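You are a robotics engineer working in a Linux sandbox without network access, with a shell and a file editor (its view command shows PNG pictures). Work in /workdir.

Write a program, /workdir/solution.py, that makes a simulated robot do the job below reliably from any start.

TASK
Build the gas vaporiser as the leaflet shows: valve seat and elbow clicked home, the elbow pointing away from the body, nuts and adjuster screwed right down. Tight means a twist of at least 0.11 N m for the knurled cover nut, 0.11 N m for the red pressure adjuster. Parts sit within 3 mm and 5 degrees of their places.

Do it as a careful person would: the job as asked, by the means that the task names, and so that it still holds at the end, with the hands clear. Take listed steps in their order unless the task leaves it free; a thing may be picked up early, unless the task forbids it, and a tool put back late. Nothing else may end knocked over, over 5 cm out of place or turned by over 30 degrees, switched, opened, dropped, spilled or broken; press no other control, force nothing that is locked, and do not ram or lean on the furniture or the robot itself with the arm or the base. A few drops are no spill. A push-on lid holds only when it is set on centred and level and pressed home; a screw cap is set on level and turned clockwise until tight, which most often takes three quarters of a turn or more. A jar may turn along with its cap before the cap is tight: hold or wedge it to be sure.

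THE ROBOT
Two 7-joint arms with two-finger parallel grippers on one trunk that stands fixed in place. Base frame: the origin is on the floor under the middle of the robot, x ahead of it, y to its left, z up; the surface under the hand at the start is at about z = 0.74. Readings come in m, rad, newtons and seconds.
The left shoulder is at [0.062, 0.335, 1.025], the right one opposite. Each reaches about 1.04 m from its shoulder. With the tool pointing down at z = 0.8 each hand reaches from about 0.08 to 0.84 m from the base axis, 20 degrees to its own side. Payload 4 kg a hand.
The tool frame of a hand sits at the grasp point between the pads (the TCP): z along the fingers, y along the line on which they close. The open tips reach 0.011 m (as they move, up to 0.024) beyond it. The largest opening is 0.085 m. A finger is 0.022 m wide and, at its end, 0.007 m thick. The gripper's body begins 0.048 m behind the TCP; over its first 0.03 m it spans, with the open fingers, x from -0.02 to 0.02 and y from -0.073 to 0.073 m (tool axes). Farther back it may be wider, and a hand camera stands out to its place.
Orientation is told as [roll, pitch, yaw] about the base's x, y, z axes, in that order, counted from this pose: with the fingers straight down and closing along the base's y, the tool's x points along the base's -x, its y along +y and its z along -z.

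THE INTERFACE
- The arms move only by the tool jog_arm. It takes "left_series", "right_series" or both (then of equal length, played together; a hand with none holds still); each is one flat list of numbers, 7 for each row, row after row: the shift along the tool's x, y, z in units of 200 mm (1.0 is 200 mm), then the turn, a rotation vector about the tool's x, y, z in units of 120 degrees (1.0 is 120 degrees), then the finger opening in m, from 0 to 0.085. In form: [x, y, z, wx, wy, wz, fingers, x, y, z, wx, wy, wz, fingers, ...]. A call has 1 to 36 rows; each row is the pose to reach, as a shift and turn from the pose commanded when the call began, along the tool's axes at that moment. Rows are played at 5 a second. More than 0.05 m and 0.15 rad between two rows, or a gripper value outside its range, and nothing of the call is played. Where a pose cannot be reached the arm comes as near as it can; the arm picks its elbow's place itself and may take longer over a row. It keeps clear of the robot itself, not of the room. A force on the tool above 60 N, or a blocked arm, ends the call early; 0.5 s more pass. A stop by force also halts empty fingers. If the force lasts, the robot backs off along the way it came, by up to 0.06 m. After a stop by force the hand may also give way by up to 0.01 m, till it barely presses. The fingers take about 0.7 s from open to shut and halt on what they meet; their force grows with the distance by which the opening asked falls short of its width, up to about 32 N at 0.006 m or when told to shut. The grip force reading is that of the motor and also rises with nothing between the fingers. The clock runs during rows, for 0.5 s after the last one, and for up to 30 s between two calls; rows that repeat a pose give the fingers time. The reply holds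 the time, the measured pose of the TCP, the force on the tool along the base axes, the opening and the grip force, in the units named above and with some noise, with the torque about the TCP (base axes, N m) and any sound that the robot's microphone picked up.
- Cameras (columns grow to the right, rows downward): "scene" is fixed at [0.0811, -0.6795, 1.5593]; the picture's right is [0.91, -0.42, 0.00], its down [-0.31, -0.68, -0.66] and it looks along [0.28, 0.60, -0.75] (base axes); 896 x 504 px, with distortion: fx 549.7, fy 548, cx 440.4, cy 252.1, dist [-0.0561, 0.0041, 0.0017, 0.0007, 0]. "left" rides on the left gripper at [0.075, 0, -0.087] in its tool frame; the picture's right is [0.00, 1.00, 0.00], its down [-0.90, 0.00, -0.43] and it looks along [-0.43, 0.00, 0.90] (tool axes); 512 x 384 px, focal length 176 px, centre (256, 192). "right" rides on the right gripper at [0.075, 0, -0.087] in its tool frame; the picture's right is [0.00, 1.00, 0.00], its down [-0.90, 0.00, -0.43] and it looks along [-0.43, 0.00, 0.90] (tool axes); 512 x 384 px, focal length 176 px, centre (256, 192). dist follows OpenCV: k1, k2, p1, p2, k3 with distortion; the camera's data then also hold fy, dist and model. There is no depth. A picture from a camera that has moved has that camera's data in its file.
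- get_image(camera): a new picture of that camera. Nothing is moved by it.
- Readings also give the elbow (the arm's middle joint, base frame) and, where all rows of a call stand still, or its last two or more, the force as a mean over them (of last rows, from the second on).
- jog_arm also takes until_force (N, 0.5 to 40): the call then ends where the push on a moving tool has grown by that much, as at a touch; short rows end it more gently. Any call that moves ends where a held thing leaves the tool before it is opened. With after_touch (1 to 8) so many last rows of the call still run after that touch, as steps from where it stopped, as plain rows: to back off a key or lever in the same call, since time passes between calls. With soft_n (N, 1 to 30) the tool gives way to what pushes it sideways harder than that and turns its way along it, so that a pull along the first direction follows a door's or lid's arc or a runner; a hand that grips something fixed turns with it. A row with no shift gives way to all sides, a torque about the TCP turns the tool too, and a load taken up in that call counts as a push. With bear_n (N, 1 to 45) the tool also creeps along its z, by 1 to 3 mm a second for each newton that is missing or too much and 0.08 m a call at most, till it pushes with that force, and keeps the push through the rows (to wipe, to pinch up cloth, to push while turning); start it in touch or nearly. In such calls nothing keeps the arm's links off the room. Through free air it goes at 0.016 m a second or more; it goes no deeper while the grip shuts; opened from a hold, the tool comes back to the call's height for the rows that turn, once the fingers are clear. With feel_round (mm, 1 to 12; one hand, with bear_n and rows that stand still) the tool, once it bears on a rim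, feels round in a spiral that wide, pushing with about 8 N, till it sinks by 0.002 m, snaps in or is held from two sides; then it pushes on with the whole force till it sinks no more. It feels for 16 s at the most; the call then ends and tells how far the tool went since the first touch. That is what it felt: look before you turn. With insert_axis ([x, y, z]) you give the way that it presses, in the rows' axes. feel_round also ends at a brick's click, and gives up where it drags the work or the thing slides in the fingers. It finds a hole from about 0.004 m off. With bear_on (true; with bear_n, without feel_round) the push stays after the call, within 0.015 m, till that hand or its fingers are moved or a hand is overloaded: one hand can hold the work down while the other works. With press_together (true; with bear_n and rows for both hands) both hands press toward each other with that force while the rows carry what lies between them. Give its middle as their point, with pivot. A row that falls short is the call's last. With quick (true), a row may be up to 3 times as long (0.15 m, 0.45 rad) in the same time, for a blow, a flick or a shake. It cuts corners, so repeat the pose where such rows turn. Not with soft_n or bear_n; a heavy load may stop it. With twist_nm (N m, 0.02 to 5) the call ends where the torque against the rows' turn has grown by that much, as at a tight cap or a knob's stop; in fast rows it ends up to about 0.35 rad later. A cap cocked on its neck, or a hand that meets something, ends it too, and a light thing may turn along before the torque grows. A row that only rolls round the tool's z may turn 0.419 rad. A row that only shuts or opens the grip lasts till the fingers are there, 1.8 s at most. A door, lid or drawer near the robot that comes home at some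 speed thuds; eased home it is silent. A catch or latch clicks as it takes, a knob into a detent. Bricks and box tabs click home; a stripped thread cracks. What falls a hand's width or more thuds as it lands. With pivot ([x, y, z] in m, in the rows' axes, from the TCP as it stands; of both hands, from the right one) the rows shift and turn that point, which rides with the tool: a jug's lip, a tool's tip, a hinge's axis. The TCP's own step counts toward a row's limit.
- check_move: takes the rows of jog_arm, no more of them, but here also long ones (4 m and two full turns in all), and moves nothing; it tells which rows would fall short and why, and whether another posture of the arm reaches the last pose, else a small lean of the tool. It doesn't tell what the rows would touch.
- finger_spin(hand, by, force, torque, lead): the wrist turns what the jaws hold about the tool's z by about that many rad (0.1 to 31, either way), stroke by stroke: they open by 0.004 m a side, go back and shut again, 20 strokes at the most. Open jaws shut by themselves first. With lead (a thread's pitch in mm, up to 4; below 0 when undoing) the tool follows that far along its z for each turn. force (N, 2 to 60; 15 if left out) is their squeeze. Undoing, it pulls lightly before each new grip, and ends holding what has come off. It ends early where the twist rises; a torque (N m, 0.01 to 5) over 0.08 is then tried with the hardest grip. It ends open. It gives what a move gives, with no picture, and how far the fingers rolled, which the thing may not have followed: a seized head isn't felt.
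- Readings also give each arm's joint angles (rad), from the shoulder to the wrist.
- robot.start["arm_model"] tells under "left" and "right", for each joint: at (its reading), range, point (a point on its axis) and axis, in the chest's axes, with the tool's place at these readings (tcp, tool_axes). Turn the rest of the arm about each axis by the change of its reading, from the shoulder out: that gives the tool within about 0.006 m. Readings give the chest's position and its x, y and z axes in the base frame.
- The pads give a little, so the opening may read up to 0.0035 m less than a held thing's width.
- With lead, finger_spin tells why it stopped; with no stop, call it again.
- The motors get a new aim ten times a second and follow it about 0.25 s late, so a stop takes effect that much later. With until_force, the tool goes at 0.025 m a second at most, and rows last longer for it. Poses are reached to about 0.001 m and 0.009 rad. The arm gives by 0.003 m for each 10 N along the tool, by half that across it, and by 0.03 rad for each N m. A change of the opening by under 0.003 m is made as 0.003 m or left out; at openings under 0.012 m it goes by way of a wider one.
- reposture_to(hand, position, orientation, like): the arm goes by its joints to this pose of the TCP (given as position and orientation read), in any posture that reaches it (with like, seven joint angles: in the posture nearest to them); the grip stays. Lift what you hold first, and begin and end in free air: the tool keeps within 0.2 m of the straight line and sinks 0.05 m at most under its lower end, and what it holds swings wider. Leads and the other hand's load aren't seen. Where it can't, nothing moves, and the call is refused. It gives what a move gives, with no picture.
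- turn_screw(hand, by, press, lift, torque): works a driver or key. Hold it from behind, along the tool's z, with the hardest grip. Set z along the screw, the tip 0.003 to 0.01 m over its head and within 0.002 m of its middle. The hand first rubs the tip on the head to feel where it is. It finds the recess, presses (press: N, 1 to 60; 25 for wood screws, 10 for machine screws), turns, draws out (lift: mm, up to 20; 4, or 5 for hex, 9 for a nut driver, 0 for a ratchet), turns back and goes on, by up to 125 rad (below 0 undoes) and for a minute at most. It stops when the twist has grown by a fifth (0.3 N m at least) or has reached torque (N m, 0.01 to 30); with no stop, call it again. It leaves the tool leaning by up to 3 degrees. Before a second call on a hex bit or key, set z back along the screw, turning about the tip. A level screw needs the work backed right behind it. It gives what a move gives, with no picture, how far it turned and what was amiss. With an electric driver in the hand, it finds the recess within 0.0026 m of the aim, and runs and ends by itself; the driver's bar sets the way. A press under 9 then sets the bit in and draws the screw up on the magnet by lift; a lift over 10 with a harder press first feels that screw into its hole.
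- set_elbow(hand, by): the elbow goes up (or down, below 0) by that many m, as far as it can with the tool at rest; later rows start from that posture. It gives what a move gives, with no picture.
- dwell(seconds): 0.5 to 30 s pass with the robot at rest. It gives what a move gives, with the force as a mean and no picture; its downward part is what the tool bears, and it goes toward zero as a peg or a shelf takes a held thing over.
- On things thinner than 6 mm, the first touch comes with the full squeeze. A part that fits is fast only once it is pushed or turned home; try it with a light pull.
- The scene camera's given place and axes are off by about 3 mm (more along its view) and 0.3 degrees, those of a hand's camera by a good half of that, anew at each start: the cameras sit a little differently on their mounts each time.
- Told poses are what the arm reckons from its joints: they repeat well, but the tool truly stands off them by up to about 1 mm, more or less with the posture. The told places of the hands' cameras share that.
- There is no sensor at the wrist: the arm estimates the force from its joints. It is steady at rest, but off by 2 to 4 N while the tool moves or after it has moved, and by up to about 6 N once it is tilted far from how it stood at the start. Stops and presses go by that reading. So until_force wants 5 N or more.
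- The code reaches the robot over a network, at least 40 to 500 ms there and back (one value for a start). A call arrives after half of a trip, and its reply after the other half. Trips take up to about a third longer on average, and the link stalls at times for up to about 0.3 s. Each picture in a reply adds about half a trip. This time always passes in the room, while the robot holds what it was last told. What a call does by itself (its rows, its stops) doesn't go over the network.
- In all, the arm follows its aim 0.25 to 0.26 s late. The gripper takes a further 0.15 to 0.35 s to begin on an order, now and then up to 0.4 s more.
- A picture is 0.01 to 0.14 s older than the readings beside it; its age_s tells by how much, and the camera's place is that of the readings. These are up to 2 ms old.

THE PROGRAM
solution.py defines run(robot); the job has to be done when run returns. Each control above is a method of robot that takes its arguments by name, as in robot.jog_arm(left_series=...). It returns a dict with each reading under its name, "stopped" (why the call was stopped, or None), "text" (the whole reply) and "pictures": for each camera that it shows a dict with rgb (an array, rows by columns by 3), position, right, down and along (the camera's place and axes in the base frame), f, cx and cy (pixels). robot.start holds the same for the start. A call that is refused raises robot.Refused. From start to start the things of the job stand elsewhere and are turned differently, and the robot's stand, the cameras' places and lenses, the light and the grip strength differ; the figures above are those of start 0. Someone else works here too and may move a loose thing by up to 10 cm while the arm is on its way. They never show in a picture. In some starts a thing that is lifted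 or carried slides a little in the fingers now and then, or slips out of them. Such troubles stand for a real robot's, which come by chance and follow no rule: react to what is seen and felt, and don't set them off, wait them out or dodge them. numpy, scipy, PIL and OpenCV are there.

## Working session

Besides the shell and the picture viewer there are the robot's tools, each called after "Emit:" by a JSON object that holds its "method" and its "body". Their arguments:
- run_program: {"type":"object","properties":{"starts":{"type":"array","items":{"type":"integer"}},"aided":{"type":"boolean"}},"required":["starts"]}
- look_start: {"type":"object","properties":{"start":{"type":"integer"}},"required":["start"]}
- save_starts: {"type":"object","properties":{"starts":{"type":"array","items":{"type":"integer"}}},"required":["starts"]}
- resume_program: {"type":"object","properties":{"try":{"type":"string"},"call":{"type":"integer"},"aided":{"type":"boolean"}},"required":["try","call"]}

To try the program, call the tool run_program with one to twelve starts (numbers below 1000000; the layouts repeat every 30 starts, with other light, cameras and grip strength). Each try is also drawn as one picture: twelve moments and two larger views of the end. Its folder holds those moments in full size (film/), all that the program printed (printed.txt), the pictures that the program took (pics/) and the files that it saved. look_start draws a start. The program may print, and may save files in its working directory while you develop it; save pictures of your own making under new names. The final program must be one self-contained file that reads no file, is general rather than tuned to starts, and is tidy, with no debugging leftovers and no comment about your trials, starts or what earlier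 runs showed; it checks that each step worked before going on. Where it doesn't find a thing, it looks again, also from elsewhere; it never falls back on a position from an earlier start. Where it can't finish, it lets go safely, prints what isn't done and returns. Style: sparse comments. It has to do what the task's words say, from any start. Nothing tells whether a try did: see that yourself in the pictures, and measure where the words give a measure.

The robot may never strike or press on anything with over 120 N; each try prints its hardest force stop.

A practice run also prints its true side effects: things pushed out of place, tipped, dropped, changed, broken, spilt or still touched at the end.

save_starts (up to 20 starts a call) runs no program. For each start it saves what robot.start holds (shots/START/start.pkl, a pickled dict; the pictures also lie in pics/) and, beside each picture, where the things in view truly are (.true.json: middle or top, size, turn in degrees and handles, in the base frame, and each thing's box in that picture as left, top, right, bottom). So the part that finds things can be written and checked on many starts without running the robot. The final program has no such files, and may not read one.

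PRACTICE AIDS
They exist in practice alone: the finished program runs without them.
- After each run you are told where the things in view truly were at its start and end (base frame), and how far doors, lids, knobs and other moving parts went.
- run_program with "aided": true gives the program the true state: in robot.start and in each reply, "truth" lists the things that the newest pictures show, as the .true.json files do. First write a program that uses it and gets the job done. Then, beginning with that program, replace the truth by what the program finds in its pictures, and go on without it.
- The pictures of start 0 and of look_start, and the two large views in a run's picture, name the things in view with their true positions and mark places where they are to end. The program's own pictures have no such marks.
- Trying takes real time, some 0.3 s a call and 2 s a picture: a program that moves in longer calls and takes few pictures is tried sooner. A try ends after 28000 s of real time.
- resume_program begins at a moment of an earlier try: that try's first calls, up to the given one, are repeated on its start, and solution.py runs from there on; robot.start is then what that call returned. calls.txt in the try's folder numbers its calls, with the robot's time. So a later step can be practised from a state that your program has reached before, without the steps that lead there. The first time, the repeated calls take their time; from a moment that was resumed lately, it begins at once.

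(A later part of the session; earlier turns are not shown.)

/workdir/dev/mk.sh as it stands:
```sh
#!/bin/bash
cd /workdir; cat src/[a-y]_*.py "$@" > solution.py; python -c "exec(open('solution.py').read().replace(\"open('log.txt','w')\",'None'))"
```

```bash
cd /workdir && grep -n -B5 -A9 "does not reach" runs/033_start124/log.txt | head -24 | cut -c1-210; sed -n 125,250p src/d_arm.py
```

```text
77-  relocate
78-  set_down
79-  inspect right rocker upright [ 0.451 -0.124] s0.45 v54 err(0.5 1.7) tilt178
80-  turn_up
81-  set_down
82:Trying again: the right arm does not reach its pose
83-Trying again: the right arm does not get clear
84-  set_down
85:Trying again: the right arm does not reach its pose
86-  NOTE unwind
87-  set_down
88-== 726.1 rocker
89-  inspect right rocker upright [ 0.45  -0.142] s0.44 v56 err(0.6 2.0) tilt178
90-  turn_up
91-  relocate
92-  set_down
93-  inspect right rocker upright [ 0.426 -0.101] s0.45 v58 err(-0.5 1.3) tilt178
94-  turn_up
    def call(self, control, **arguments):
        """Runs a control that moves the arm; returns why it stopped, if it did."""
        try:
            self.job.reading = reply = control(**arguments)
        except self.robot.Refused as refusal:
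            raise Setback(f'the {self.name} arm refused a move: {refusal}') from refusal
        self.job.clicks += bool(re.search('heard:.*(snap|click)', reply['text']))
        return reply['stopped']

    def play(self, poses, opening=None, **options):
        """Plays poses as rows; returns why the call stopped, if it did."""
        self.opening = self.opening if opening is None else float(np.clip(opening, 0, 0.085))
        stopped = self.call(self.robot.jog_arm, **self.series(poses), **options)
        self.aim = self.tool if stopped or 'bear_n' in options else poses[-1]
        if self.hold and (self.width < self.hold.width / 2 or 'left the tool' in (stopped or '')):
            raise Dropped(f'the {self.hold.kind.name} slipped out of the fingers', self.tool.p)
        return stopped

    def steps(self, a, b, step=0.04, turn=0.13):
        """Poses from a to b; the yaw goes the way round that the wrist allows."""
        yaws = [self.bearing(x @ WRIST_AT) + np.pi + self.winding(x) for x in (a, b)]
        if abs(wrap(yaws[1] - yaws[0])) < 0.3:
            yaws[1] = yaws[0] + wrap(yaws[1] - yaws[0])
        lean = rz(-yaws[0]) @ a.R
        change = rotvec(rz(-yaws[1]) @ b.R @ lean.T)
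        n = int(max(norm(b.p - a.p) / step, np.hypot(yaws[1] - yaws[0], norm(change)) / turn)) + 1
        return [Pose(a.p + k * (b.p - a.p), rz(yaws[0] + k * (yaws[1] - yaws[0])) @ rot(k * change) @ lean)
                for k in np.arange(1, n + 1) / n]

    def path(self, poses, step=0.04, turn=0.13):
        return [pose for a, b in zip(poses, poses[1:]) for pose in self.steps(a, b, step, turn)]

    def can_follow(self, targets):
        poses = self.path([self.aim, *targets], 0.25, 0.5)
        try:
            return 'every row is in reach' in self.robot.check_move(**self.series(poses))['text']
        except self.robot.Refused:
            return False

    def move(self, *targets, opening=None, step=0.04, **options):
        poses = self.path([self.aim, *targets], step)
        while poses:
            limit = 0.7 if any(map(leaning, poses[:36])) else 2.9
            far_round = [norm(rotvec(self.aim.R.T @ pose.R)) > limit for pose in poses[:36]]
            n = far_round.index(True) if any(far_round) else len(far_round)
            stopped = self.play(poses[:n], opening, **options)
            if self.read('elbow')[1] > WALL - 0.06:
                self.call(self.robot.set_elbow, hand=self.name, by=0.12)
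            if stopped:
                return stopped
            poses = poses[n:]
        return None

    def resync(self):
        """In free air the commanded pose is the measured one, give or take the joints' friction."""
        shift, turn = self.tool.p - self.aim.p, rotvec(self.tool.R @ self.aim.R.T)
        far = norm(shift) > 0.002 or norm(turn) > 0.014
        share = 1.0 if far else 0.3
        self.aim = Pose(self.aim.p + share * shift, rot(share * turn) @ self.aim.R)
        return far

    def go(self, *targets, **options):
        """A move through free air that has to arrive."""
        for _ in range(3):
            stopped = self.move(*targets, **options)
            if stopped:
                raise Blocked(f'the {self.name} arm was stopped: {stopped}')
            if not self.resync():
                return
            targets = targets[-1:]
        if norm(self.tool.p - targets[-1].p) > 0.005 or norm(rotvec(self.tool.R.T @ targets[-1].R)) > 0.05:
            raise Stalled(f'the {self.name} arm does not reach its pose')

    def rise(self, by):
        self.go(self.aim.shifted(by * EZ), step=0.02)

    def feel(self, goal, force=7, step=0.005):
        """Moves slowly towards a pose; returns whether it touched something first."""
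        return self.move(goal, step=step, until_force=force) is not None

    def bear(self, force, **options):
        self.play([self.aim] * 8, bear_n=force, **options)

    def ease(self):
        """Takes the push off the tool."""
        push = self.read('contact_force')[2]
        if push > 5:
            self.play([self.aim.shifted(0.0003 * (push - 3) * EZ)] * 2)
        self.aim = self.tool

    def grip(self, opening):
        self.play([self.aim], opening)

    def release(self, by):
        self.hold = None
        self.grip(self.width + by)

    def settle(self, goal, point, tolerance=0.00025):
        """Comes down to a pose till a point of the tool is sideways exactly where it would be there."""
        want, aim = goal @ point, goal
        for attempt in range(5):
            above = aim.shifted(0.004 * EZ)
            if self.move(above, above, aim):
                raise Setback(f'the {self.name} arm was stopped on its way down')
            error = want - self.tool @ point
            if norm(error[:2]) < tolerance * (1 + 0.25 * attempt):
                break
            aim = aim.shifted(error * (0.9 if attempt == 0 else 0.6))

    def spin(self, by, torque, lead):
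        """Turns what is between the jaws clockwise; returns how far, and whether the twist was reached."""
        self.hold = None
        stopped = self.call(self.robot.finger_spin, hand=self.name, by=by, force=20, torque=torque, lead=lead)
        self.aim, self.opening = self.tool, self.width
        rolled = re.search(r'fingers rolled: (-?[\d.]+)', self.job.reading['text'])
        return float(rolled.group(1)) if rolled else 0.0, 'twist' in (stopped or '')

    def repose(self, pose, like=None):
        """Goes by the joints to a pose high over the table; unless told otherwise, into the posture with the elbow up."""
        if like is None:
            like = [self.crossing(pose), 0.5, 0.0, 1.7, 0.0, 0.95, -self.side * self.winding(pose)]
        angles = Rotation.from_matrix(pose.R @ TOOL_DOWN).as_euler('xyz')
        self.call(self.robot.reposture_to, hand=self.name, position=pose.p.tolist(), orientation=angles.tolist(),
                  like=[float(v) for v in like])
        self.aim = pose
        self.resync()
```

```bash
cd /workdir && bash dev/mk.sh && cp solution.py keep/v3.py && awk 'length>125' solution.py | wc -l && bash dev/mk.sh dev/log.py
```

```text
0
```

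Emit:
{"method": "run_program", "body": {"starts": [115,130,131,132,133,134,135,136,137,138,139,140], "aided": true}}

```text
start 115: the program ran to its end; ended at 1559 s after 435 calls; force stops 0; side effects: none; picture: runs/034_start115/film.png
truly, at the start (base frame, m): vaporiser body middle [0.542, 0.052, 0.768], turned -92.0 degrees; bronze filter thimble middle [0.659, 0.247, 0.751], turned 52.0 degrees; valve rocker middle [0.347, 0.376, 0.745], turned -157.0 degrees; orange bossed diaphragm middle [0.361, 0.212, 0.749], turned -42.0 degrees; blue main spring middle [0.606, 0.285, 0.755], turned -47.0 degrees; nylon spring seat middle [0.425, 0.436, 0.747], turned 26.0 degrees; black tower cover middle [0.538, -0.204, 0.764], turned 93.0 degrees; brass valve seat middle [0.549, 0.181, 0.748], turned 110.0 degrees; knurled cover nut middle [0.341, -0.011, 0.746], turned 122.0 degrees; knurled cover nut middle [0.327, -0.097, 0.746], turned -175.0 degrees; knurled cover nut middle [0.499, -0.109, 0.746], turned -165.0 degrees; knurled cover nut middle [0.42, -0.273, 0.746], turned 58.0 degrees; red pressure adjuster middle [0.635, 0.021, 0.751], turned 62.0 degrees; green outlet elbow middle [0.617, -0.305, 0.751], turned 174.0 degrees; vaporiser leaflet middle [0.801, 0.058, 0.873], turned -89.0 degrees
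truly, at the end (base frame, m): vaporiser body middle [0.541, 0.054, 0.768], turned -91.0 degrees; orange bossed diaphragm middle [0.529, 0.059, 0.787], turned -58.0 degrees; blue main spring middle [0.53, 0.06, 0.797], turned -77.0 degrees; nylon spring seat middle [0.53, 0.059, 0.813], turned -20.0 degrees; black tower cover middle [0.53, 0.059, 0.806], turned 89.0 degrees; knurled cover nut middle [0.485, 0.106, 0.796], turned 97.0 degrees; knurled cover nut middle [0.577, 0.104, 0.796], turned 167.0 degrees; knurled cover nut middle [0.574, 0.012, 0.796], turned 170.0 degrees; knurled cover nut middle [0.482, 0.014, 0.796], turned 85.0 degrees; red pressure adjuster middle [0.53, 0.059, 0.832], turned 94.0 degrees; green outlet elbow middle [0.527, -0.035, 0.78], turned -93.0 degrees; length of timber middle [0.84, 0.52, 0.759], turned -86.0 degrees

start 130: the program ran to its end; ended at 1768 s after 475 calls; force stops 0; side effects: none; picture: runs/034_start130/film.png
truly, at the start (base frame, m): vaporiser body middle [0.567, 0.096, 0.768], turned -90.0 degrees; bronze filter thimble middle [0.709, 0.494, 0.751], turned 107.0 degrees; valve rocker middle [0.685, 0.156, 0.745], turned -101.0 degrees; orange bossed diaphragm middle [0.451, 0.274, 0.749], turned 148.0 degrees; blue main spring middle [0.588, 0.367, 0.755], turned 141.0 degrees; nylon spring seat middle [0.347, 0.268, 0.747], turned -11.0 degrees; black tower cover middle [0.723, -0.227, 0.764], turned 68.0 degrees; brass valve seat middle [0.672, 0.096, 0.748], turned -107.0 degrees; knurled cover nut middle [0.601, -0.031, 0.746], turned -163.0 degrees; knurled cover nut middle [0.379, 0.03, 0.746], turned 90.0 degrees; knurled cover nut middle [0.5, -0.167, 0.746], turned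 6.0 degrees; knurled cover nut middle [0.372, -0.165, 0.746], turned -99.0 degrees; red pressure adjuster middle [0.681, 0.033, 0.751], turned -173.0 degrees; green outlet elbow middle [0.563, -0.282, 0.751], turned -71.0 degrees; vaporiser leaflet middle [0.834, 0.132, 0.873], turned -86.0 degrees
truly, at the end (base frame, m): vaporiser body middle [0.565, 0.096, 0.768], turned -94.0 degrees; nylon spring seat middle [0.554, 0.101, 0.813], turned -14.0 degrees; black tower cover middle [0.554, 0.1, 0.806], turned 86.0 degrees; knurled cover nut middle [0.597, 0.052, 0.796], turned -176.0 degrees; knurled cover nut middle [0.511, 0.149, 0.796], turned 100.0 degrees; knurled cover nut middle [0.603, 0.144, 0.796], turned 19.0 degrees; knurled cover nut middle [0.505, 0.057, 0.796], turned -103.0 degrees; red pressure adjuster middle [0.554, 0.1, 0.832], turned -158.0 degrees; green outlet elbow middle [0.548, 0.007, 0.78], turned -94.0 degrees

start 131: the program ran to its end; ended at 1603 s after 444 calls; force stops 0; side effects: none; picture: runs/034_start131/film.png
truly, at the start (base frame, m): vaporiser body middle [0.562, -0.03, 0.768], turned -59.0 degrees; bronze filter thimble middle [0.75, 0.204, 0.751], turned -177.0 degrees; valve rocker middle [0.462, 0.207, 0.745], turned -176.0 degrees; orange bossed diaphragm middle [0.754, 0.32, 0.749], turned 103.0 degrees; blue main spring middle [0.737, 0.01, 0.755], turned -166.0 degrees; nylon spring seat middle [0.628, 0.178, 0.747], turned -21.0 degrees; black tower cover middle [0.692, -0.354, 0.764], turned -127.0 degrees; brass valve seat middle [0.71, 0.125, 0.748], turned -151.0 degrees; knurled cover nut middle [0.423, -0.119, 0.746], turned 142.0 degrees; knurled cover nut middle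 [0.402, -0.171, 0.746], turned 107.0 degrees; knurled cover nut middle [0.457, -0.254, 0.746], turned -110.0 degrees; knurled cover nut middle [0.395, -0.261, 0.746], turned -64.0 degrees; red pressure adjuster middle [0.657, -0.209, 0.751], turned 106.0 degrees; green outlet elbow middle [0.451, -0.385, 0.751], turned -7.0 degrees; vaporiser leaflet middle [0.902, -0.063, 0.873], turned -89.0 degrees
truly, at the end (base frame, m): vaporiser body middle [0.563, -0.032, 0.768], turned -61.0 degrees; orange bossed diaphragm middle [0.551, -0.034, 0.787], turned 73.0 degrees; blue main spring middle [0.551, -0.034, 0.797], turned 180.0 degrees; nylon spring seat middle [0.551, -0.033, 0.813], turned -51.0 degrees; black tower cover middle [0.551, -0.034, 0.806], turned -150.0 degrees; knurled cover nut middle [0.614, -0.051, 0.796], turned 125.0 degrees; knurled cover nut middle [0.488, -0.016, 0.797], turned 113.0 degrees; knurled cover nut middle [0.568, 0.029, 0.796], turned -103.0 degrees; knurled cover nut middle [0.534, -0.096, 0.796], turned -75.0 degrees; red pressure adjuster middle [0.551, -0.034, 0.832], turned 138.0 degrees; green outlet elbow middle [0.597, -0.115, 0.78], turned -60.0 degrees

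start 132: the program ran to its end; ended at 1536 s after 413 calls; force stops 0; side effects: none; picture: runs/034_start132/film.png
truly, at the start (base frame, m): vaporiser body middle [0.485, -0.053, 0.768], turned -85.0 degrees; bronze filter thimble middle [0.593, 0.018, 0.751], turned -56.0 degrees; valve rocker middle [0.309, 0.047, 0.745], turned -112.0 degrees; orange bossed diaphragm middle [0.569, 0.204, 0.749], turned 70.0 degrees; blue main spring middle [0.364, 0.085, 0.755], turned -175.0 degrees; nylon spring seat middle [0.401, 0.213, 0.747], turned 70.0 degrees; black tower cover middle [0.55, -0.256, 0.764], turned 133.0 degrees; brass valve seat middle [0.515, 0.075, 0.748], turned 47.0 degrees; knurled cover nut middle [0.36, -0.185, 0.746], turned 54.0 degrees; knurled cover nut middle [0.418, -0.192, 0.746], turned -8.0 degrees; knurled cover nut middle [0.394, -0.401, 0.746], turned -26.0 degrees; knurled cover nut middle [0.444, -0.386, 0.746], turned -9.0 degrees; red pressure adjuster middle [0.655, -0.106, 0.751], turned -53.0 degrees; green outlet elbow middle [0.428, -0.28, 0.751], turned 78.0 degrees; vaporiser leaflet middle [0.796, -0.05, 0.873], turned -90.0 degrees
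truly, at the end (base frame, m): vaporiser body middle [0.487, -0.054, 0.768], turned -87.0 degrees; orange bossed diaphragm middle [0.475, -0.05, 0.787], turned 42.0 degrees; blue main spring middle [0.475, -0.05, 0.797], turned -173.0 degrees; nylon spring seat middle [0.475, -0.05, 0.813], turned 42.0 degrees; black tower cover middle [0.475, -0.05, 0.806], turned -177.0 degrees; knurled cover nut middle [0.427, -0.006, 0.796], turned 57.0 degrees; knurled cover nut middle [0.523, -0.094, 0.796], turned -7.0 degrees; knurled cover nut middle [0.431, -0.098, 0.796], turned 3.0 degrees; knurled cover nut middle [0.519, -0.002, 0.796], turned 22.0 degrees; red pressure adjuster middle [0.475, -0.05, 0.832], turned -33.0 degrees; green outlet elbow middle [0.479, -0.144, 0.78], turned -87.0 degrees; length of timber middle [0.84, 0.42, 0.759], turned -86.0 degrees

start 133: the program ran to its end; ended at 1672 s after 423 calls; force stops 0; side effects: none; picture: runs/034_start133/film.png
truly, at the start (base frame, m): vaporiser body middle [0.493, 0.05, 0.768], turned -89.0 degrees; bronze filter thimble middle [0.457, 0.209, 0.751], turned 139.0 degrees; valve rocker middle [0.333, 0.434, 0.745], turned -17.0 degrees; orange bossed diaphragm middle [0.653, 0.404, 0.749], turned -88.0 degrees; blue main spring middle [0.568, 0.232, 0.755], turned 32.0 degrees; nylon spring seat middle [0.308, 0.179, 0.747], turned 140.0 degrees; black tower cover middle [0.593, -0.196, 0.764], turned 93.0 degrees; brass valve seat middle [0.606, 0.166, 0.748], turned 39.0 degrees; knurled cover nut middle [0.334, 0.032, 0.746], turned 21.0 degrees; knurled cover nut middle [0.359, -0.113, 0.746], turned -67.0 degrees; knurled cover nut middle [0.456, -0.083, 0.746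], turned 125.0 degrees; knurled cover nut middle [0.483, -0.203, 0.746], turned -131.0 degrees; red pressure adjuster middle [0.637, 0.102, 0.751], turned -59.0 degrees; green outlet elbow middle [0.591, -0.316, 0.751], turned 125.0 degrees
truly, at the end (base frame, m): vaporiser body middle [0.494, 0.051, 0.768], turned -89.0 degrees; nylon spring seat middle [0.482, 0.054, 0.813], turned 141.0 degrees; black tower cover middle [0.482, 0.054, 0.806], turned 91.0 degrees; knurled cover nut middle [0.435, 0.1, 0.796], turned 24.0 degrees; knurled cover nut middle [0.527, 0.101, 0.796], turned -54.0 degrees; knurled cover nut middle [0.529, 0.009, 0.796], turned 111.0 degrees; knurled cover nut middle [0.437, 0.008, 0.797], turned -131.0 degrees; red pressure adjuster middle [0.482, 0.054, 0.832], turned -53.0 degrees; green outlet elbow middle [0.483, -0.039, 0.78], turned -89.0 degrees; length of timber middle [0.84, 0.52, 0.759], turned -86.0 degrees

start 134: the program ran to its end; ended at 1650 s after 453 calls; force stops 0; side effects: none; picture: runs/034_start134/film.png
truly, at the start (base frame, m): vaporiser body middle [0.455, 0.05, 0.768], turned -96.0 degrees; bronze filter thimble middle [0.705, 0.185, 0.751], turned -25.0 degrees; valve rocker middle [0.282, 0.172, 0.745], turned -105.0 degrees; orange bossed diaphragm middle [0.478, 0.258, 0.749], turned 169.0 degrees; blue main spring middle [0.345, 0.077, 0.755], turned -86.0 degrees; nylon spring seat middle [0.319, 0.335, 0.747], turned 135.0 degrees; black tower cover middle [0.488, -0.265, 0.764], turned -92.0 degrees; brass valve seat middle [0.567, 0.074, 0.748], turned 99.0 degrees; knurled cover nut middle [0.284, -0.007, 0.746], turned -163.0 degrees; knurled cover nut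 middle [0.327, -0.207, 0.746], turned 137.0 degrees; knurled cover nut middle [0.293, -0.326, 0.746], turned -105.0 degrees; knurled cover nut middle [0.37, -0.371, 0.746], turned 59.0 degrees; red pressure adjuster middle [0.552, -0.092, 0.751], turned 79.0 degrees; green outlet elbow middle [0.478, -0.418, 0.751], turned -11.0 degrees; vaporiser leaflet middle [0.754, -0.068, 0.873], turned -96.0 degrees
truly, at the end (base frame, m): vaporiser body middle [0.456, 0.051, 0.768], turned -98.0 degrees; orange bossed diaphragm middle [0.445, 0.056, 0.787], turned 146.0 degrees; blue main spring middle [0.445, 0.057, 0.797], turned -78.0 degrees; nylon spring seat middle [0.445, 0.056, 0.813], turned 97.0 degrees; black tower cover middle [0.445, 0.056, 0.806], turned -98.0 degrees; knurled cover nut middle [0.484, 0.004, 0.796], turned 161.0 degrees; knurled cover nut middle [0.406, 0.108, 0.796], turned 147.0 degrees; knurled cover nut middle [0.497, 0.095, 0.796], turned -122.0 degrees; knurled cover nut middle [0.393, 0.017, 0.796], turned 99.0 degrees; red pressure adjuster middle [0.445, 0.056, 0.832], turned 104.0 degrees; green outlet elbow middle [0.432, -0.036, 0.78], turned -98.0 degrees; length of timber middle [0.79, 0.47, 0.759], turned -86.0 degrees

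start 135: the program ran to its end; ended at 1579 s after 438 calls; force stops 0; side effects: none; picture: runs/034_start135/film.png
truly, at the start (base frame, m): vaporiser body middle [0.517, -0.119, 0.768], turned -86.0 degrees; bronze filter thimble middle [0.649, 0.284, 0.751], turned -119.0 degrees; valve rocker middle [0.658, 0.117, 0.745], turned -154.0 degrees; orange bossed diaphragm middle [0.517, 0.272, 0.749], turned 49.0 degrees; blue main spring middle [0.522, 0.021, 0.755], turned 150.0 degrees; nylon spring seat middle [0.426, 0.017, 0.747], turned 92.0 degrees; black tower cover middle [0.631, -0.315, 0.764], turned -73.0 degrees; brass valve seat middle [0.664, -0.031, 0.748], turned 29.0 degrees; knurled cover nut middle [0.526, -0.28, 0.746], turned 113.0 degrees; knurled cover nut middle [0.398, -0.237, 0.746], turned -169.0 degrees; knurled cover nut middle [0.545, -0.416, 0.746], turned -155.0 degrees; knurled cover nut middle [0.428, -0.375, 0.746], turned 64.0 degrees; red pressure adjuster middle [0.679, -0.146, 0.751], turned -67.0 degrees; green outlet elbow middle [0.673, -0.499, 0.751], turned 168.0 degrees
truly, at the end (base frame, m): vaporiser body middle [0.517, -0.121, 0.768], turned -89.0 degrees; orange bossed diaphragm middle [0.505, -0.117, 0.787], turned -10.0 degrees; blue main spring middle [0.505, -0.118, 0.797], turned 135.0 degrees; nylon spring seat middle [0.505, -0.117, 0.813], turned 93.0 degrees; black tower cover middle [0.505, -0.117, 0.806], turned -89.0 degrees; knurled cover nut middle [0.459, -0.071, 0.796], turned 128.0 degrees; knurled cover nut middle [0.552, -0.162, 0.796], turned 175.0 degrees; knurled cover nut middle [0.46, -0.163, 0.796], turned -144.0 degrees; knurled cover nut middle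 [0.551, -0.07, 0.796], turned 91.0 degrees; red pressure adjuster middle [0.505, -0.117, 0.832], turned -63.0 degrees; green outlet elbow middle [0.506, -0.21, 0.78], turned -89.0 degrees

start 136: the program ran to its end; ended at 1624 s after 452 calls; force stops 0; side effects: none; picture: runs/034_start136/film.png
truly, at the start (base frame, m): vaporiser body middle [0.457, 0.062, 0.768], turned -94.0 degrees; bronze filter thimble middle [0.397, 0.216, 0.751], turned -160.0 degrees; valve rocker middle [0.46, 0.356, 0.745], turned 177.0 degrees; orange bossed diaphragm middle [0.562, 0.344, 0.749], turned 94.0 degrees; blue main spring middle [0.356, 0.365, 0.755], turned 18.0 degrees; nylon spring seat middle [0.262, 0.218, 0.747], turned 54.0 degrees; black tower cover middle [0.49, -0.203, 0.764], turned 76.0 degrees; brass valve seat middle [0.57, 0.159, 0.748], turned 120.0 degrees; knurled cover nut middle [0.34, 0.005, 0.746], turned 118.0 degrees; knurled cover nut middle [0.428, -0.068, 0.746], turned 120.0 degrees; knurled cover nut middle [0.289, -0.122, 0.746], turned -117.0 degrees; knurled cover nut middle [0.34, -0.222, 0.746], turned 127.0 degrees; red pressure adjuster middle [0.529, -0.057, 0.751], turned 73.0 degrees; green outlet elbow middle [0.454, -0.378, 0.751], turned -127.0 degrees; vaporiser leaflet middle [0.721, 0.047, 0.873], turned -93.0 degrees
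truly, at the end (base frame, m): vaporiser body middle [0.458, 0.061, 0.768], turned -94.0 degrees; orange bossed diaphragm middle [0.447, 0.065, 0.787], turned 60.0 degrees; blue main spring middle [0.447, 0.065, 0.797], turned -30.0 degrees; nylon spring seat middle [0.447, 0.065, 0.813], turned 50.0 degrees; black tower cover middle [0.447, 0.066, 0.806], turned 86.0 degrees; knurled cover nut middle [0.49, 0.017, 0.796], turned 94.0 degrees; knurled cover nut middle [0.404, 0.114, 0.796], turned 122.0 degrees; knurled cover nut middle [0.495, 0.108, 0.796], turned -122.0 degrees; knurled cover nut middle [0.398, 0.022, 0.796], turned 137.0 degrees; red pressure adjuster middle [0.447, 0.066, 0.832], turned 102.0 degrees; green outlet elbow middle [0.441, -0.028, 0.78], turned -93.0 degrees; length of timber middle [0.79, 0.52, 0.759], turned -86.0 degrees

start 137: the program ran to its end; ended at 1556 s after 437 calls; force stops 0; side effects: none; picture: runs/034_start137/film.png
truly, at the start (base frame, m): vaporiser body middle [0.486, 0.024, 0.768], turned 7.0 degrees; bronze filter thimble middle [0.481, -0.115, 0.751], turned -85.0 degrees; valve rocker middle [0.293, 0.069, 0.745], turned 51.0 degrees; orange bossed diaphragm middle [0.588, 0.332, 0.749], turned -76.0 degrees; blue main spring middle [0.67, 0.239, 0.755], turned 176.0 degrees; nylon spring seat middle [0.365, 0.331, 0.747], turned 72.0 degrees; black tower cover middle [0.571, -0.287, 0.764], turned 97.0 degrees; brass valve seat middle [0.44, 0.185, 0.748], turned -178.0 degrees; knurled cover nut middle [0.356, -0.026, 0.746], turned -14.0 degrees; knurled cover nut middle [0.468, -0.216, 0.746], turned -179.0 degrees; knurled cover nut middle [0.404, -0.258, 0.746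], turned 119.0 degrees; knurled cover nut middle [0.374, -0.183, 0.746], turned 21.0 degrees; red pressure adjuster middle [0.537, -0.129, 0.751], turned 95.0 degrees; green outlet elbow middle [0.469, -0.398, 0.751], turned -81.0 degrees; vaporiser leaflet middle [0.782, -0.019, 0.873], turned -89.0 degrees
truly, at the end (base frame, m): vaporiser body middle [0.487, 0.024, 0.768], turned 3.0 degrees; orange bossed diaphragm middle [0.483, 0.012, 0.787], turned -119.0 degrees; blue main spring middle [0.483, 0.012, 0.797], turned 163.0 degrees; nylon spring seat middle [0.483, 0.012, 0.813], turned 30.0 degrees; black tower cover middle [0.483, 0.013, 0.806], turned 93.0 degrees; knurled cover nut middle [0.527, 0.061, 0.796], turned -36.0 degrees; knurled cover nut middle [0.435, 0.056, 0.796], turned -174.0 degrees; knurled cover nut middle [0.532, -0.031, 0.796], turned 130.0 degrees; knurled cover nut middle [0.44, -0.036, 0.796], turned 24.0 degrees; red pressure adjuster middle [0.483, 0.013, 0.832], turned 115.0 degrees; green outlet elbow middle [0.577, 0.018, 0.78], turned 4.0 degrees; length of timber middle [0.84, 0.47, 0.759], turned -86.0 degrees

start 138: the program ran to its end; ended at 1611 s after 429 calls; force stops 0; side effects: none; picture: runs/034_start138/film.png
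truly, at the start (base frame, m): vaporiser body middle [0.517, 0.096, 0.768], turned -90.0 degrees; bronze filter thimble middle [0.332, 0.175, 0.751], turned -16.0 degrees; valve rocker middle [0.39, 0.214, 0.745], turned -153.0 degrees; orange bossed diaphragm middle [0.516, 0.309, 0.749], turned 61.0 degrees; blue main spring middle [0.382, 0.115, 0.755], turned -2.0 degrees; nylon spring seat middle [0.455, 0.44, 0.747], turned -142.0 degrees; black tower cover middle [0.61, -0.149, 0.764], turned 94.0 degrees; brass valve seat middle [0.62, 0.245, 0.748], turned -113.0 degrees; knurled cover nut middle [0.385, 0.044, 0.746], turned 170.0 degrees; knurled cover nut middle [0.312, -0.079, 0.746], turned 98.0 degrees; knurled cover nut middle [0.436, -0.137, 0.746], turned 84.0 degrees; knurled cover nut middle [0.371, -0.26, 0.746], turned -39.0 degrees; red pressure adjuster middle [0.632, 0.147, 0.751], turned 86.0 degrees; green outlet elbow middle [0.604, -0.324, 0.751], turned -2.0 degrees; vaporiser leaflet middle [0.81, 0.131, 0.873], turned -93.0 degrees
truly, at the end (base frame, m): vaporiser body middle [0.518, 0.095, 0.768], turned -96.0 degrees; nylon spring seat middle [0.508, 0.1, 0.813], turned 167.0 degrees; black tower cover middle [0.508, 0.1, 0.806], turned 84.0 degrees; knurled cover nut middle [0.548, 0.049, 0.796], turned 164.0 degrees; knurled cover nut middle [0.558, 0.141, 0.796], turned 122.0 degrees; knurled cover nut middle [0.467, 0.151, 0.796], turned 92.0 degrees; knurled cover nut middle [0.457, 0.059, 0.797], turned -26.0 degrees; red pressure adjuster middle [0.508, 0.1, 0.832], turned 83.0 degrees; green outlet elbow middle [0.497, 0.007, 0.78], turned -97.0 degrees; length of timber middle [0.84, 0.57, 0.759], turned -86.0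 degrees

start 139: the program ran to its end; ended at 1534 s after 421 calls; force stops 0; side effects: none; picture: runs/034_start139/film.png
truly, at the start (base frame, m): vaporiser body middle [0.529, 0.054, 0.768], turned 86.0 degrees; bronze filter thimble middle [0.614, 0.25, 0.751], turned -108.0 degrees; valve rocker middle [0.758, 0.383, 0.745], turned -154.0 degrees; orange bossed diaphragm middle [0.481, 0.243, 0.749], turned -166.0 degrees; blue main spring middle [0.573, 0.424, 0.755], turned -141.0 degrees; nylon spring seat middle [0.522, 0.353, 0.747], turned 37.0 degrees; black tower cover middle [0.616, -0.17, 0.764], turned -177.0 degrees; brass valve seat middle [0.597, 0.322, 0.748], turned -147.0 degrees; knurled cover nut middle [0.395, -0.077, 0.746], turned 156.0 degrees; knurled cover nut middle [0.474, -0.125, 0.746], turned 35.0 degrees; knurled cover nut middle [0.445, -0.229, 0.746], turned 155.0 degrees; knurled cover nut middle [0.334, -0.207, 0.746], turned 137.0 degrees; red pressure adjuster middle [0.658, -0.048, 0.751], turned -103.0 degrees; green outlet elbow middle [0.621, -0.34, 0.751], turned -36.0 degrees; vaporiser leaflet middle [0.854, -0.003, 0.873], turned -92.0 degrees
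truly, at the end (base frame, m): vaporiser body middle [0.528, 0.055, 0.768], turned 86.0 degrees; orange bossed diaphragm middle [0.539, 0.05, 0.787], turned 174.0 degrees; blue main spring middle [0.54, 0.05, 0.797], turned -175.0 degrees; nylon spring seat middle [0.539, 0.05, 0.813], turned 3.0 degrees; black tower cover middle [0.539, 0.05, 0.806], turned 176.0 degrees; knurled cover nut middle [0.582, 0.0, 0.796], turned 134.0 degrees; knurled cover nut middle [0.497, 0.099, 0.797], turned 68.0 degrees; knurled cover nut middle [0.49, 0.007, 0.796], turned 166.0 degrees; knurled cover nut middle [0.589, 0.092, 0.797], turned 137.0 degrees; red pressure adjuster middle [0.539, 0.05, 0.832], turned -89.0 degrees; green outlet elbow middle [0.546, 0.143, 0.78], turned 86.0 degrees

start 140: the program ran to its end; ended at 1622 s after 443 calls; force stops 0; side effects: none; picture: runs/034_start140/film.png
truly, at the start (base frame, m): vaporiser body middle [0.496, -0.061, 0.768], turned -95.0 degrees; bronze filter thimble middle [0.376, 0.095, 0.751], turned -90.0 degrees; valve rocker middle [0.392, 0.182, 0.745], turned 157.0 degrees; orange bossed diaphragm middle [0.558, 0.155, 0.749], turned 103.0 degrees; blue main spring middle [0.433, 0.089, 0.755], turned -100.0 degrees; nylon spring seat middle [0.425, 0.358, 0.747], turned -163.0 degrees; black tower cover middle [0.57, -0.262, 0.764], turned -178.0 degrees; brass valve seat middle [0.683, 0.151, 0.748], turned -56.0 degrees; knurled cover nut middle [0.424, -0.205, 0.746], turned 47.0 degrees; knurled cover nut middle [0.379, -0.268, 0.746], turned 104.0 degrees; knurled cover nut middle [0.317, -0.211, 0.746], turned 113.0 degrees; knurled cover nut middle [0.444, -0.272, 0.746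], turned 77.0 degrees; red pressure adjuster middle [0.626, -0.081, 0.751], turned 147.0 degrees; green outlet elbow middle [0.441, -0.397, 0.751], turned -30.0 degrees; vaporiser leaflet middle [0.779, -0.105, 0.873], turned -92.0 degrees
truly, at the end (base frame, m): vaporiser body middle [0.497, -0.063, 0.768], turned -98.0 degrees; orange bossed diaphragm middle [0.486, -0.057, 0.787], turned 65.0 degrees; blue main spring middle [0.486, -0.057, 0.797], turned -109.0 degrees; nylon spring seat middle [0.486, -0.057, 0.813], turned 158.0 degrees; black tower cover middle [0.486, -0.057, 0.806], turned 172.0 degrees; knurled cover nut middle [0.525, -0.109, 0.796], turned 42.0 degrees; knurled cover nut middle [0.434, -0.096, 0.796], turned 103.0 degrees; knurled cover nut middle [0.538, -0.018, 0.796], turned 99.0 degrees; knurled cover nut middle [0.447, -0.005, 0.796], turned 106.0 degrees; red pressure adjuster middle [0.486, -0.057, 0.832], turned 173.0 degrees; green outlet elbow middle [0.473, -0.15, 0.78], turned -98.0 degrees; length of timber middle [0.84, 0.42, 0.759], turned -86.0 degrees
```

```bash
cd /workdir; for d in runs/034*; do echo "$(basename $d): $(grep -h 'Trying\|Not done\|sits False\|NOTE stray\|pull_body\|unwind' $d/log.txt | sed 's/Trying again: //; s/the //g; s/ in fingers//; s/ out of fingers//; s/  NOTE stray.*/stray/; s/ v[0-9]* d.*//' | tr '\n' ';' | cut -c1-230) snaps=$(grep -c 'heard:.*snap' $d/trace.txt)"; done; grep -h "^cal" runs/034*/log.txt | wc -l; python dev/inner.py '034*' | tail -3
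```

```text
034_start115: elbow slipped; snaps=2
034_start130:  snaps=2
034_start131:  snaps=2
034_start132:  snaps=2
034_start133:  snaps=2
034_start134:  snaps=2
034_start135: cover slipped;right arm does not reach its pose; snaps=2
034_start136:  snaps=2
034_start137:  snaps=2
034_start138:  snaps=2
034_start139:  snaps=2
034_start140: fingers missed filter;stray; snaps=2
24
tart115 [0.2 0.4] -0.3; tart130 [-1.1  0.2] -0.3; tart131 [-0.8  0.3] -0.5; tart132 [-0.7  0.4] -0.1; tart133 [ 0.4 -0.2] -0.1; tart134 [-0.2  0.1] 0.5; tart135 [-1.9 -1.1] 0.1; tart136 [-0.2 -0.4] 0.4; tart137 [-1.2  0.3] -0.2; tart138 [-2.9 -0.3] 0.3; tart139 [-0.6  0.6] 0.2; tart140 [-0.2 -0.1] -0.5; 
```

```bash
cd /workdir && cat dev/inner.py | cut -c1-220; grep -h "sits" runs/034_start138/log.txt | cut -c1-140; for d in runs/03[124]*; do awk '/== .* rocker/{f=1} /== .* diaphragm/{f=0} f' $d/log.txt | grep "sits" | tail -1 | sed 's/.*d(/d(/' ; done | awk '{printf "%s %s %s %s | ", $1,$2,$6,$7}'
```

```text
# for each run: last picture in which the open chamber is seen before the diaphragm hides it
exec(open('/workdir/dev/off.py').read())
ims=[]
for r in sorted(glob.glob('/workdir/runs/'+sys.argv[1])):
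    fs=sorted(glob.glob(r+'/pics/*_left.png')+glob.glob(r+'/pics/*_right.png'),key=lambda f:int(re.search(r'(\d+)_\w+.png',f).group(1)))
    V=[]
    for f in fs[:90]:
        j=json.load(open(f[:-3]+'json')); j['rgb']=cv2.imread(f)[:,:,::-1].copy(); V.append(View(j,0.03,np.zeros(6)))
    b=Bench(); b.body=b.find_body([Patches(v) for v in V[2:9]]); best=None
    for v in V[14:]:
        if norm((v.camera.p-b.body.p)[:2])>0.1: continue
        place=b.body@STEPS[2].place(STEPS[2].rest)
        body,s0=fit([v],body_shape('empty'),search(v,body_shape('empty'),b.body,0.006,rad([-3,0,3]))[0],[2e-3,2e-3,0,0,0,.03]); place=body@STEPS[2].place(STEPS[2].rest)
        pose,s=fit([v],ROCKER.shape,place,[1e-3,1e-3,0,0,0,.03])
        P=Patches(v) if s>0.4 else None
        if s>0.4 and (P.share(P.has('brass glint'),pose@np.array([(x,0,0.01) for x in np.arange(-0.012,0.026,0.002)])) or 0)>0.7 and (P.share(P.has('red'),body@(ring(0,0,41,38)[0]*MM)) or 0)<0.4 and s0>0.4 and norm(pose.
    if best is None: print(r,'no view'); continue
    v,body,d,a=best; print(r[-7:],d.round(1),round(a,1),end='; ')
    im=draw(v,None,body,r=176*0.06/(v.camera.p[2]-TABLE-0.04),size=250,centre=body@(0,0,0.03)); cv2.putText(im,r.split('start')[1],(4,18),0,0.6,(255,255,255),2); ims.append(im)
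cv2.imwrite('/workdir/v/a.png',grid(ims,min(len(ims),5 if len(ims)<11 else 4)))
  sits True v19 d(0.6 -0.6) 0.0 s0.68 truth (13.8 27.0) foot 10 tilt 0 yaw 30
  sits True v24 d(-0.2 -0.1) 0.0 s0.85 truth (-26.8 -1.1) foot 12 tilt 0 yaw -99
  sits True v29 d(0.0 1.3) -0.0 s0.94 truth (-5.4 -0.7) foot 27 tilt 0 yaw 0
  sits True v34 d(0.1 0.3) 0.0 s0.88 truth (0.5 -1.5) foot 39 tilt 0 yaw 120
  sits True v39 d(-0.7 0.2) 0.0 s0.77 truth (0.1 -1.6) foot 42 tilt 0 yaw 88
  sits True v44 d(0.3 -0.2) 0.0 s0.95 truth (-0.0 -0.7) foot 66 tilt 0 yaw -97
  sits True v49 d(-0.0 0.0) 0.1 s0.78 truth (0.1 0.4) foot 41 tilt 0 yaw -180
  sits True v78 d(-0.3 -0.1) 0.5 s0.86 truth (93.8 0.1) foot 25 tilt 0 yaw -1
d(-0.2 -0.1) (-5.8 -0.1) | d(-0.7 0.9) (-4.3 -0.6) | d(-0.1 -0.3) (-5.4 0.6) | d(0.4 -0.3) (-5.7 1.3) | d(-3.2 0.4) (-6.7 -3.1) | d(0.0 -0.3) (-6.0 -0.5) | d(0.5 1.1) (-6.2 -0.4) | d(0.4 -0.2) (-4.5 -0.9) | d(0.4 1.3) (-5.4 1.0) | d(-0.1 -0.9) (-5.9 -0.5) | d(0.4 1.0) (-5.4 1.5) | d(-0.1 -0.2) (-5.6 1.0) | d(-0.7 -0.4) (-4.4 0.3) | d(0.6 -0.4) (-6.1 1.5) | d(0.5 -0.3) (-5.2 -0.1) | d(0.2 1.2) (-5.8 -0.3) | d(0.3 -0.2) (-4.7 0.1) | d(-0.1 -0.4) (-5.2 -0.9) | d(-0.2 1.5) (-4.6 -0.0) | d(-0.4 1.3) (-5.6 0.4) | d(1.2 -0.4) (-5.2 1.0) | d(-0.4 0.2) (-4.8 -1.1) | d(-0.6 -0.1) (-5.2 -1.0) | d(-0.1 1.1) (-4.8 -0.5) | d(0.5 -0.3) (-6.0 -0.2) | d(-0.3 1.0) (-5.5 0.5) | d(0.5 -0.3) (-4.7 0.3) | d(-0.3 -0.3) (-6.0 -0.6) | d(-0.1 -0.3) (-5.4 -0.3) | d(-0.0 -0.3) (-5.0 0.7) | d(-0.3 1.2) (-4.8 -0.5) | d(-0.3 0.3) (-4.7 0.7) | d(0.0 1.3) (-5.4 -0.7) | d(-0.8 -1.7) (-5.9 0.3) | d(0.3 1.1) (-5.7 -0.2) | 
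```

View /workdir/v/a.png

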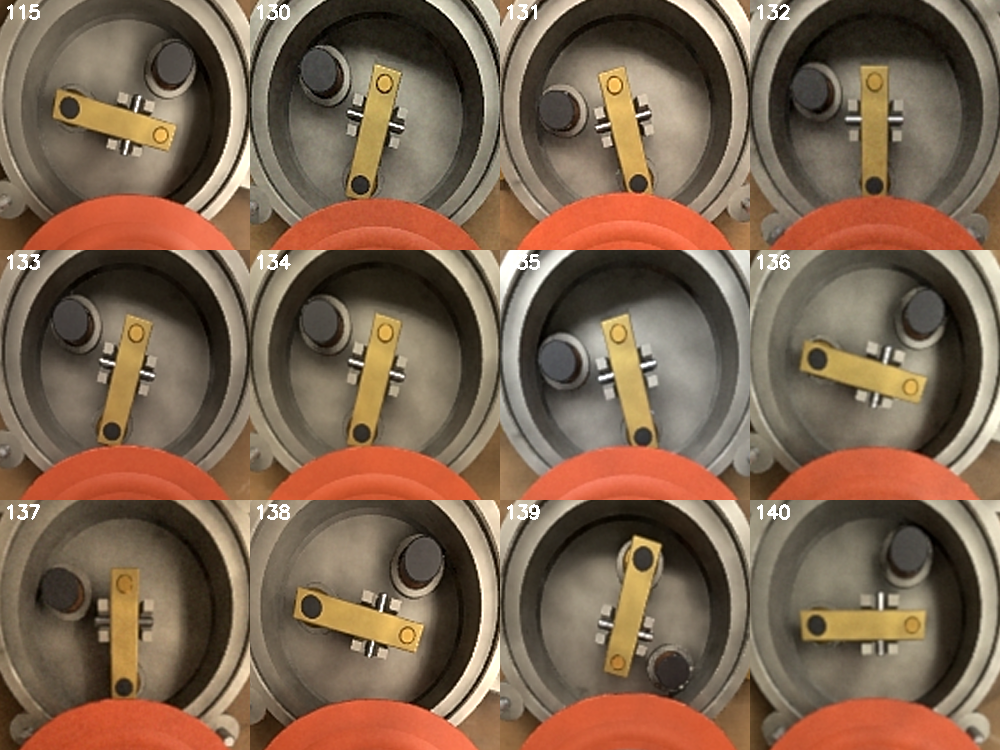

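```bash
cd /workdir && ls && ls keep dev src && wc -l src/*.py solution.py && ls runs | tail -15
```

```text
dev
keep
pics
runs
shots
solution.py
src
src_old
start0
v
dev:
base.py
e1.py
e10.py
e2.py
e3.py
e4.py
e5.py
e6.py
e7.py
e8.py
e9.py
geo.py
inner.py
ins.py
job0.py
last.py
log.py
mk.sh
off.py
p.sh
post.py
quick.py
sd.py
show.py
sm.sh
stray.py
sub.py
t1.py
t10.py
t11.py
t12.py
t13.py
t14.py
t15.py
t16.py
t17.py
t2.py
t3.py
t4.py
t5.py
t6.py
t7.py
t8.py
t9.py
tr.sh
vw.py
x_drop.py
x_elb.py
x_post.py
x_rock.py

keep:
v1.py
v2.py
v3.py

src:
a_core.py
b_view.py
c_parts.py
d_arm.py
e_bench.py
f_job.py
   111 src/a_core.py
   277 src/b_view.py
   158 src/c_parts.py
   250 src/d_arm.py
   357 src/e_bench.py
   819 src/f_job.py
  2067 solution.py
  4039 total
033_start127
033_start128
033_start129
034_start115
034_start130
034_start131
034_start132
034_start133
034_start134
034_start135
034_start136
034_start137
034_start138
034_start139
034_start140
```

```bash
cd /workdir && cat dev/mk.sh && bash dev/mk.sh && cmp solution.py keep/v3.py && echo same && wc -l solution.py && grep -n "truth\|open(\|import " solution.py
```

```text
#!/bin/bash
cd /workdir; cat src/[a-y]_*.py "$@" > solution.py; python -c "exec(open('solution.py').read().replace(\"open('log.txt','w')\",'None'))"
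same
1972 solution.py
2:import copy
3:import re
4:from itertools import product
6:import cv2
7:import numpy as np
8:from scipy import ndimage
9:from scipy.spatial.transform import Rotation
```

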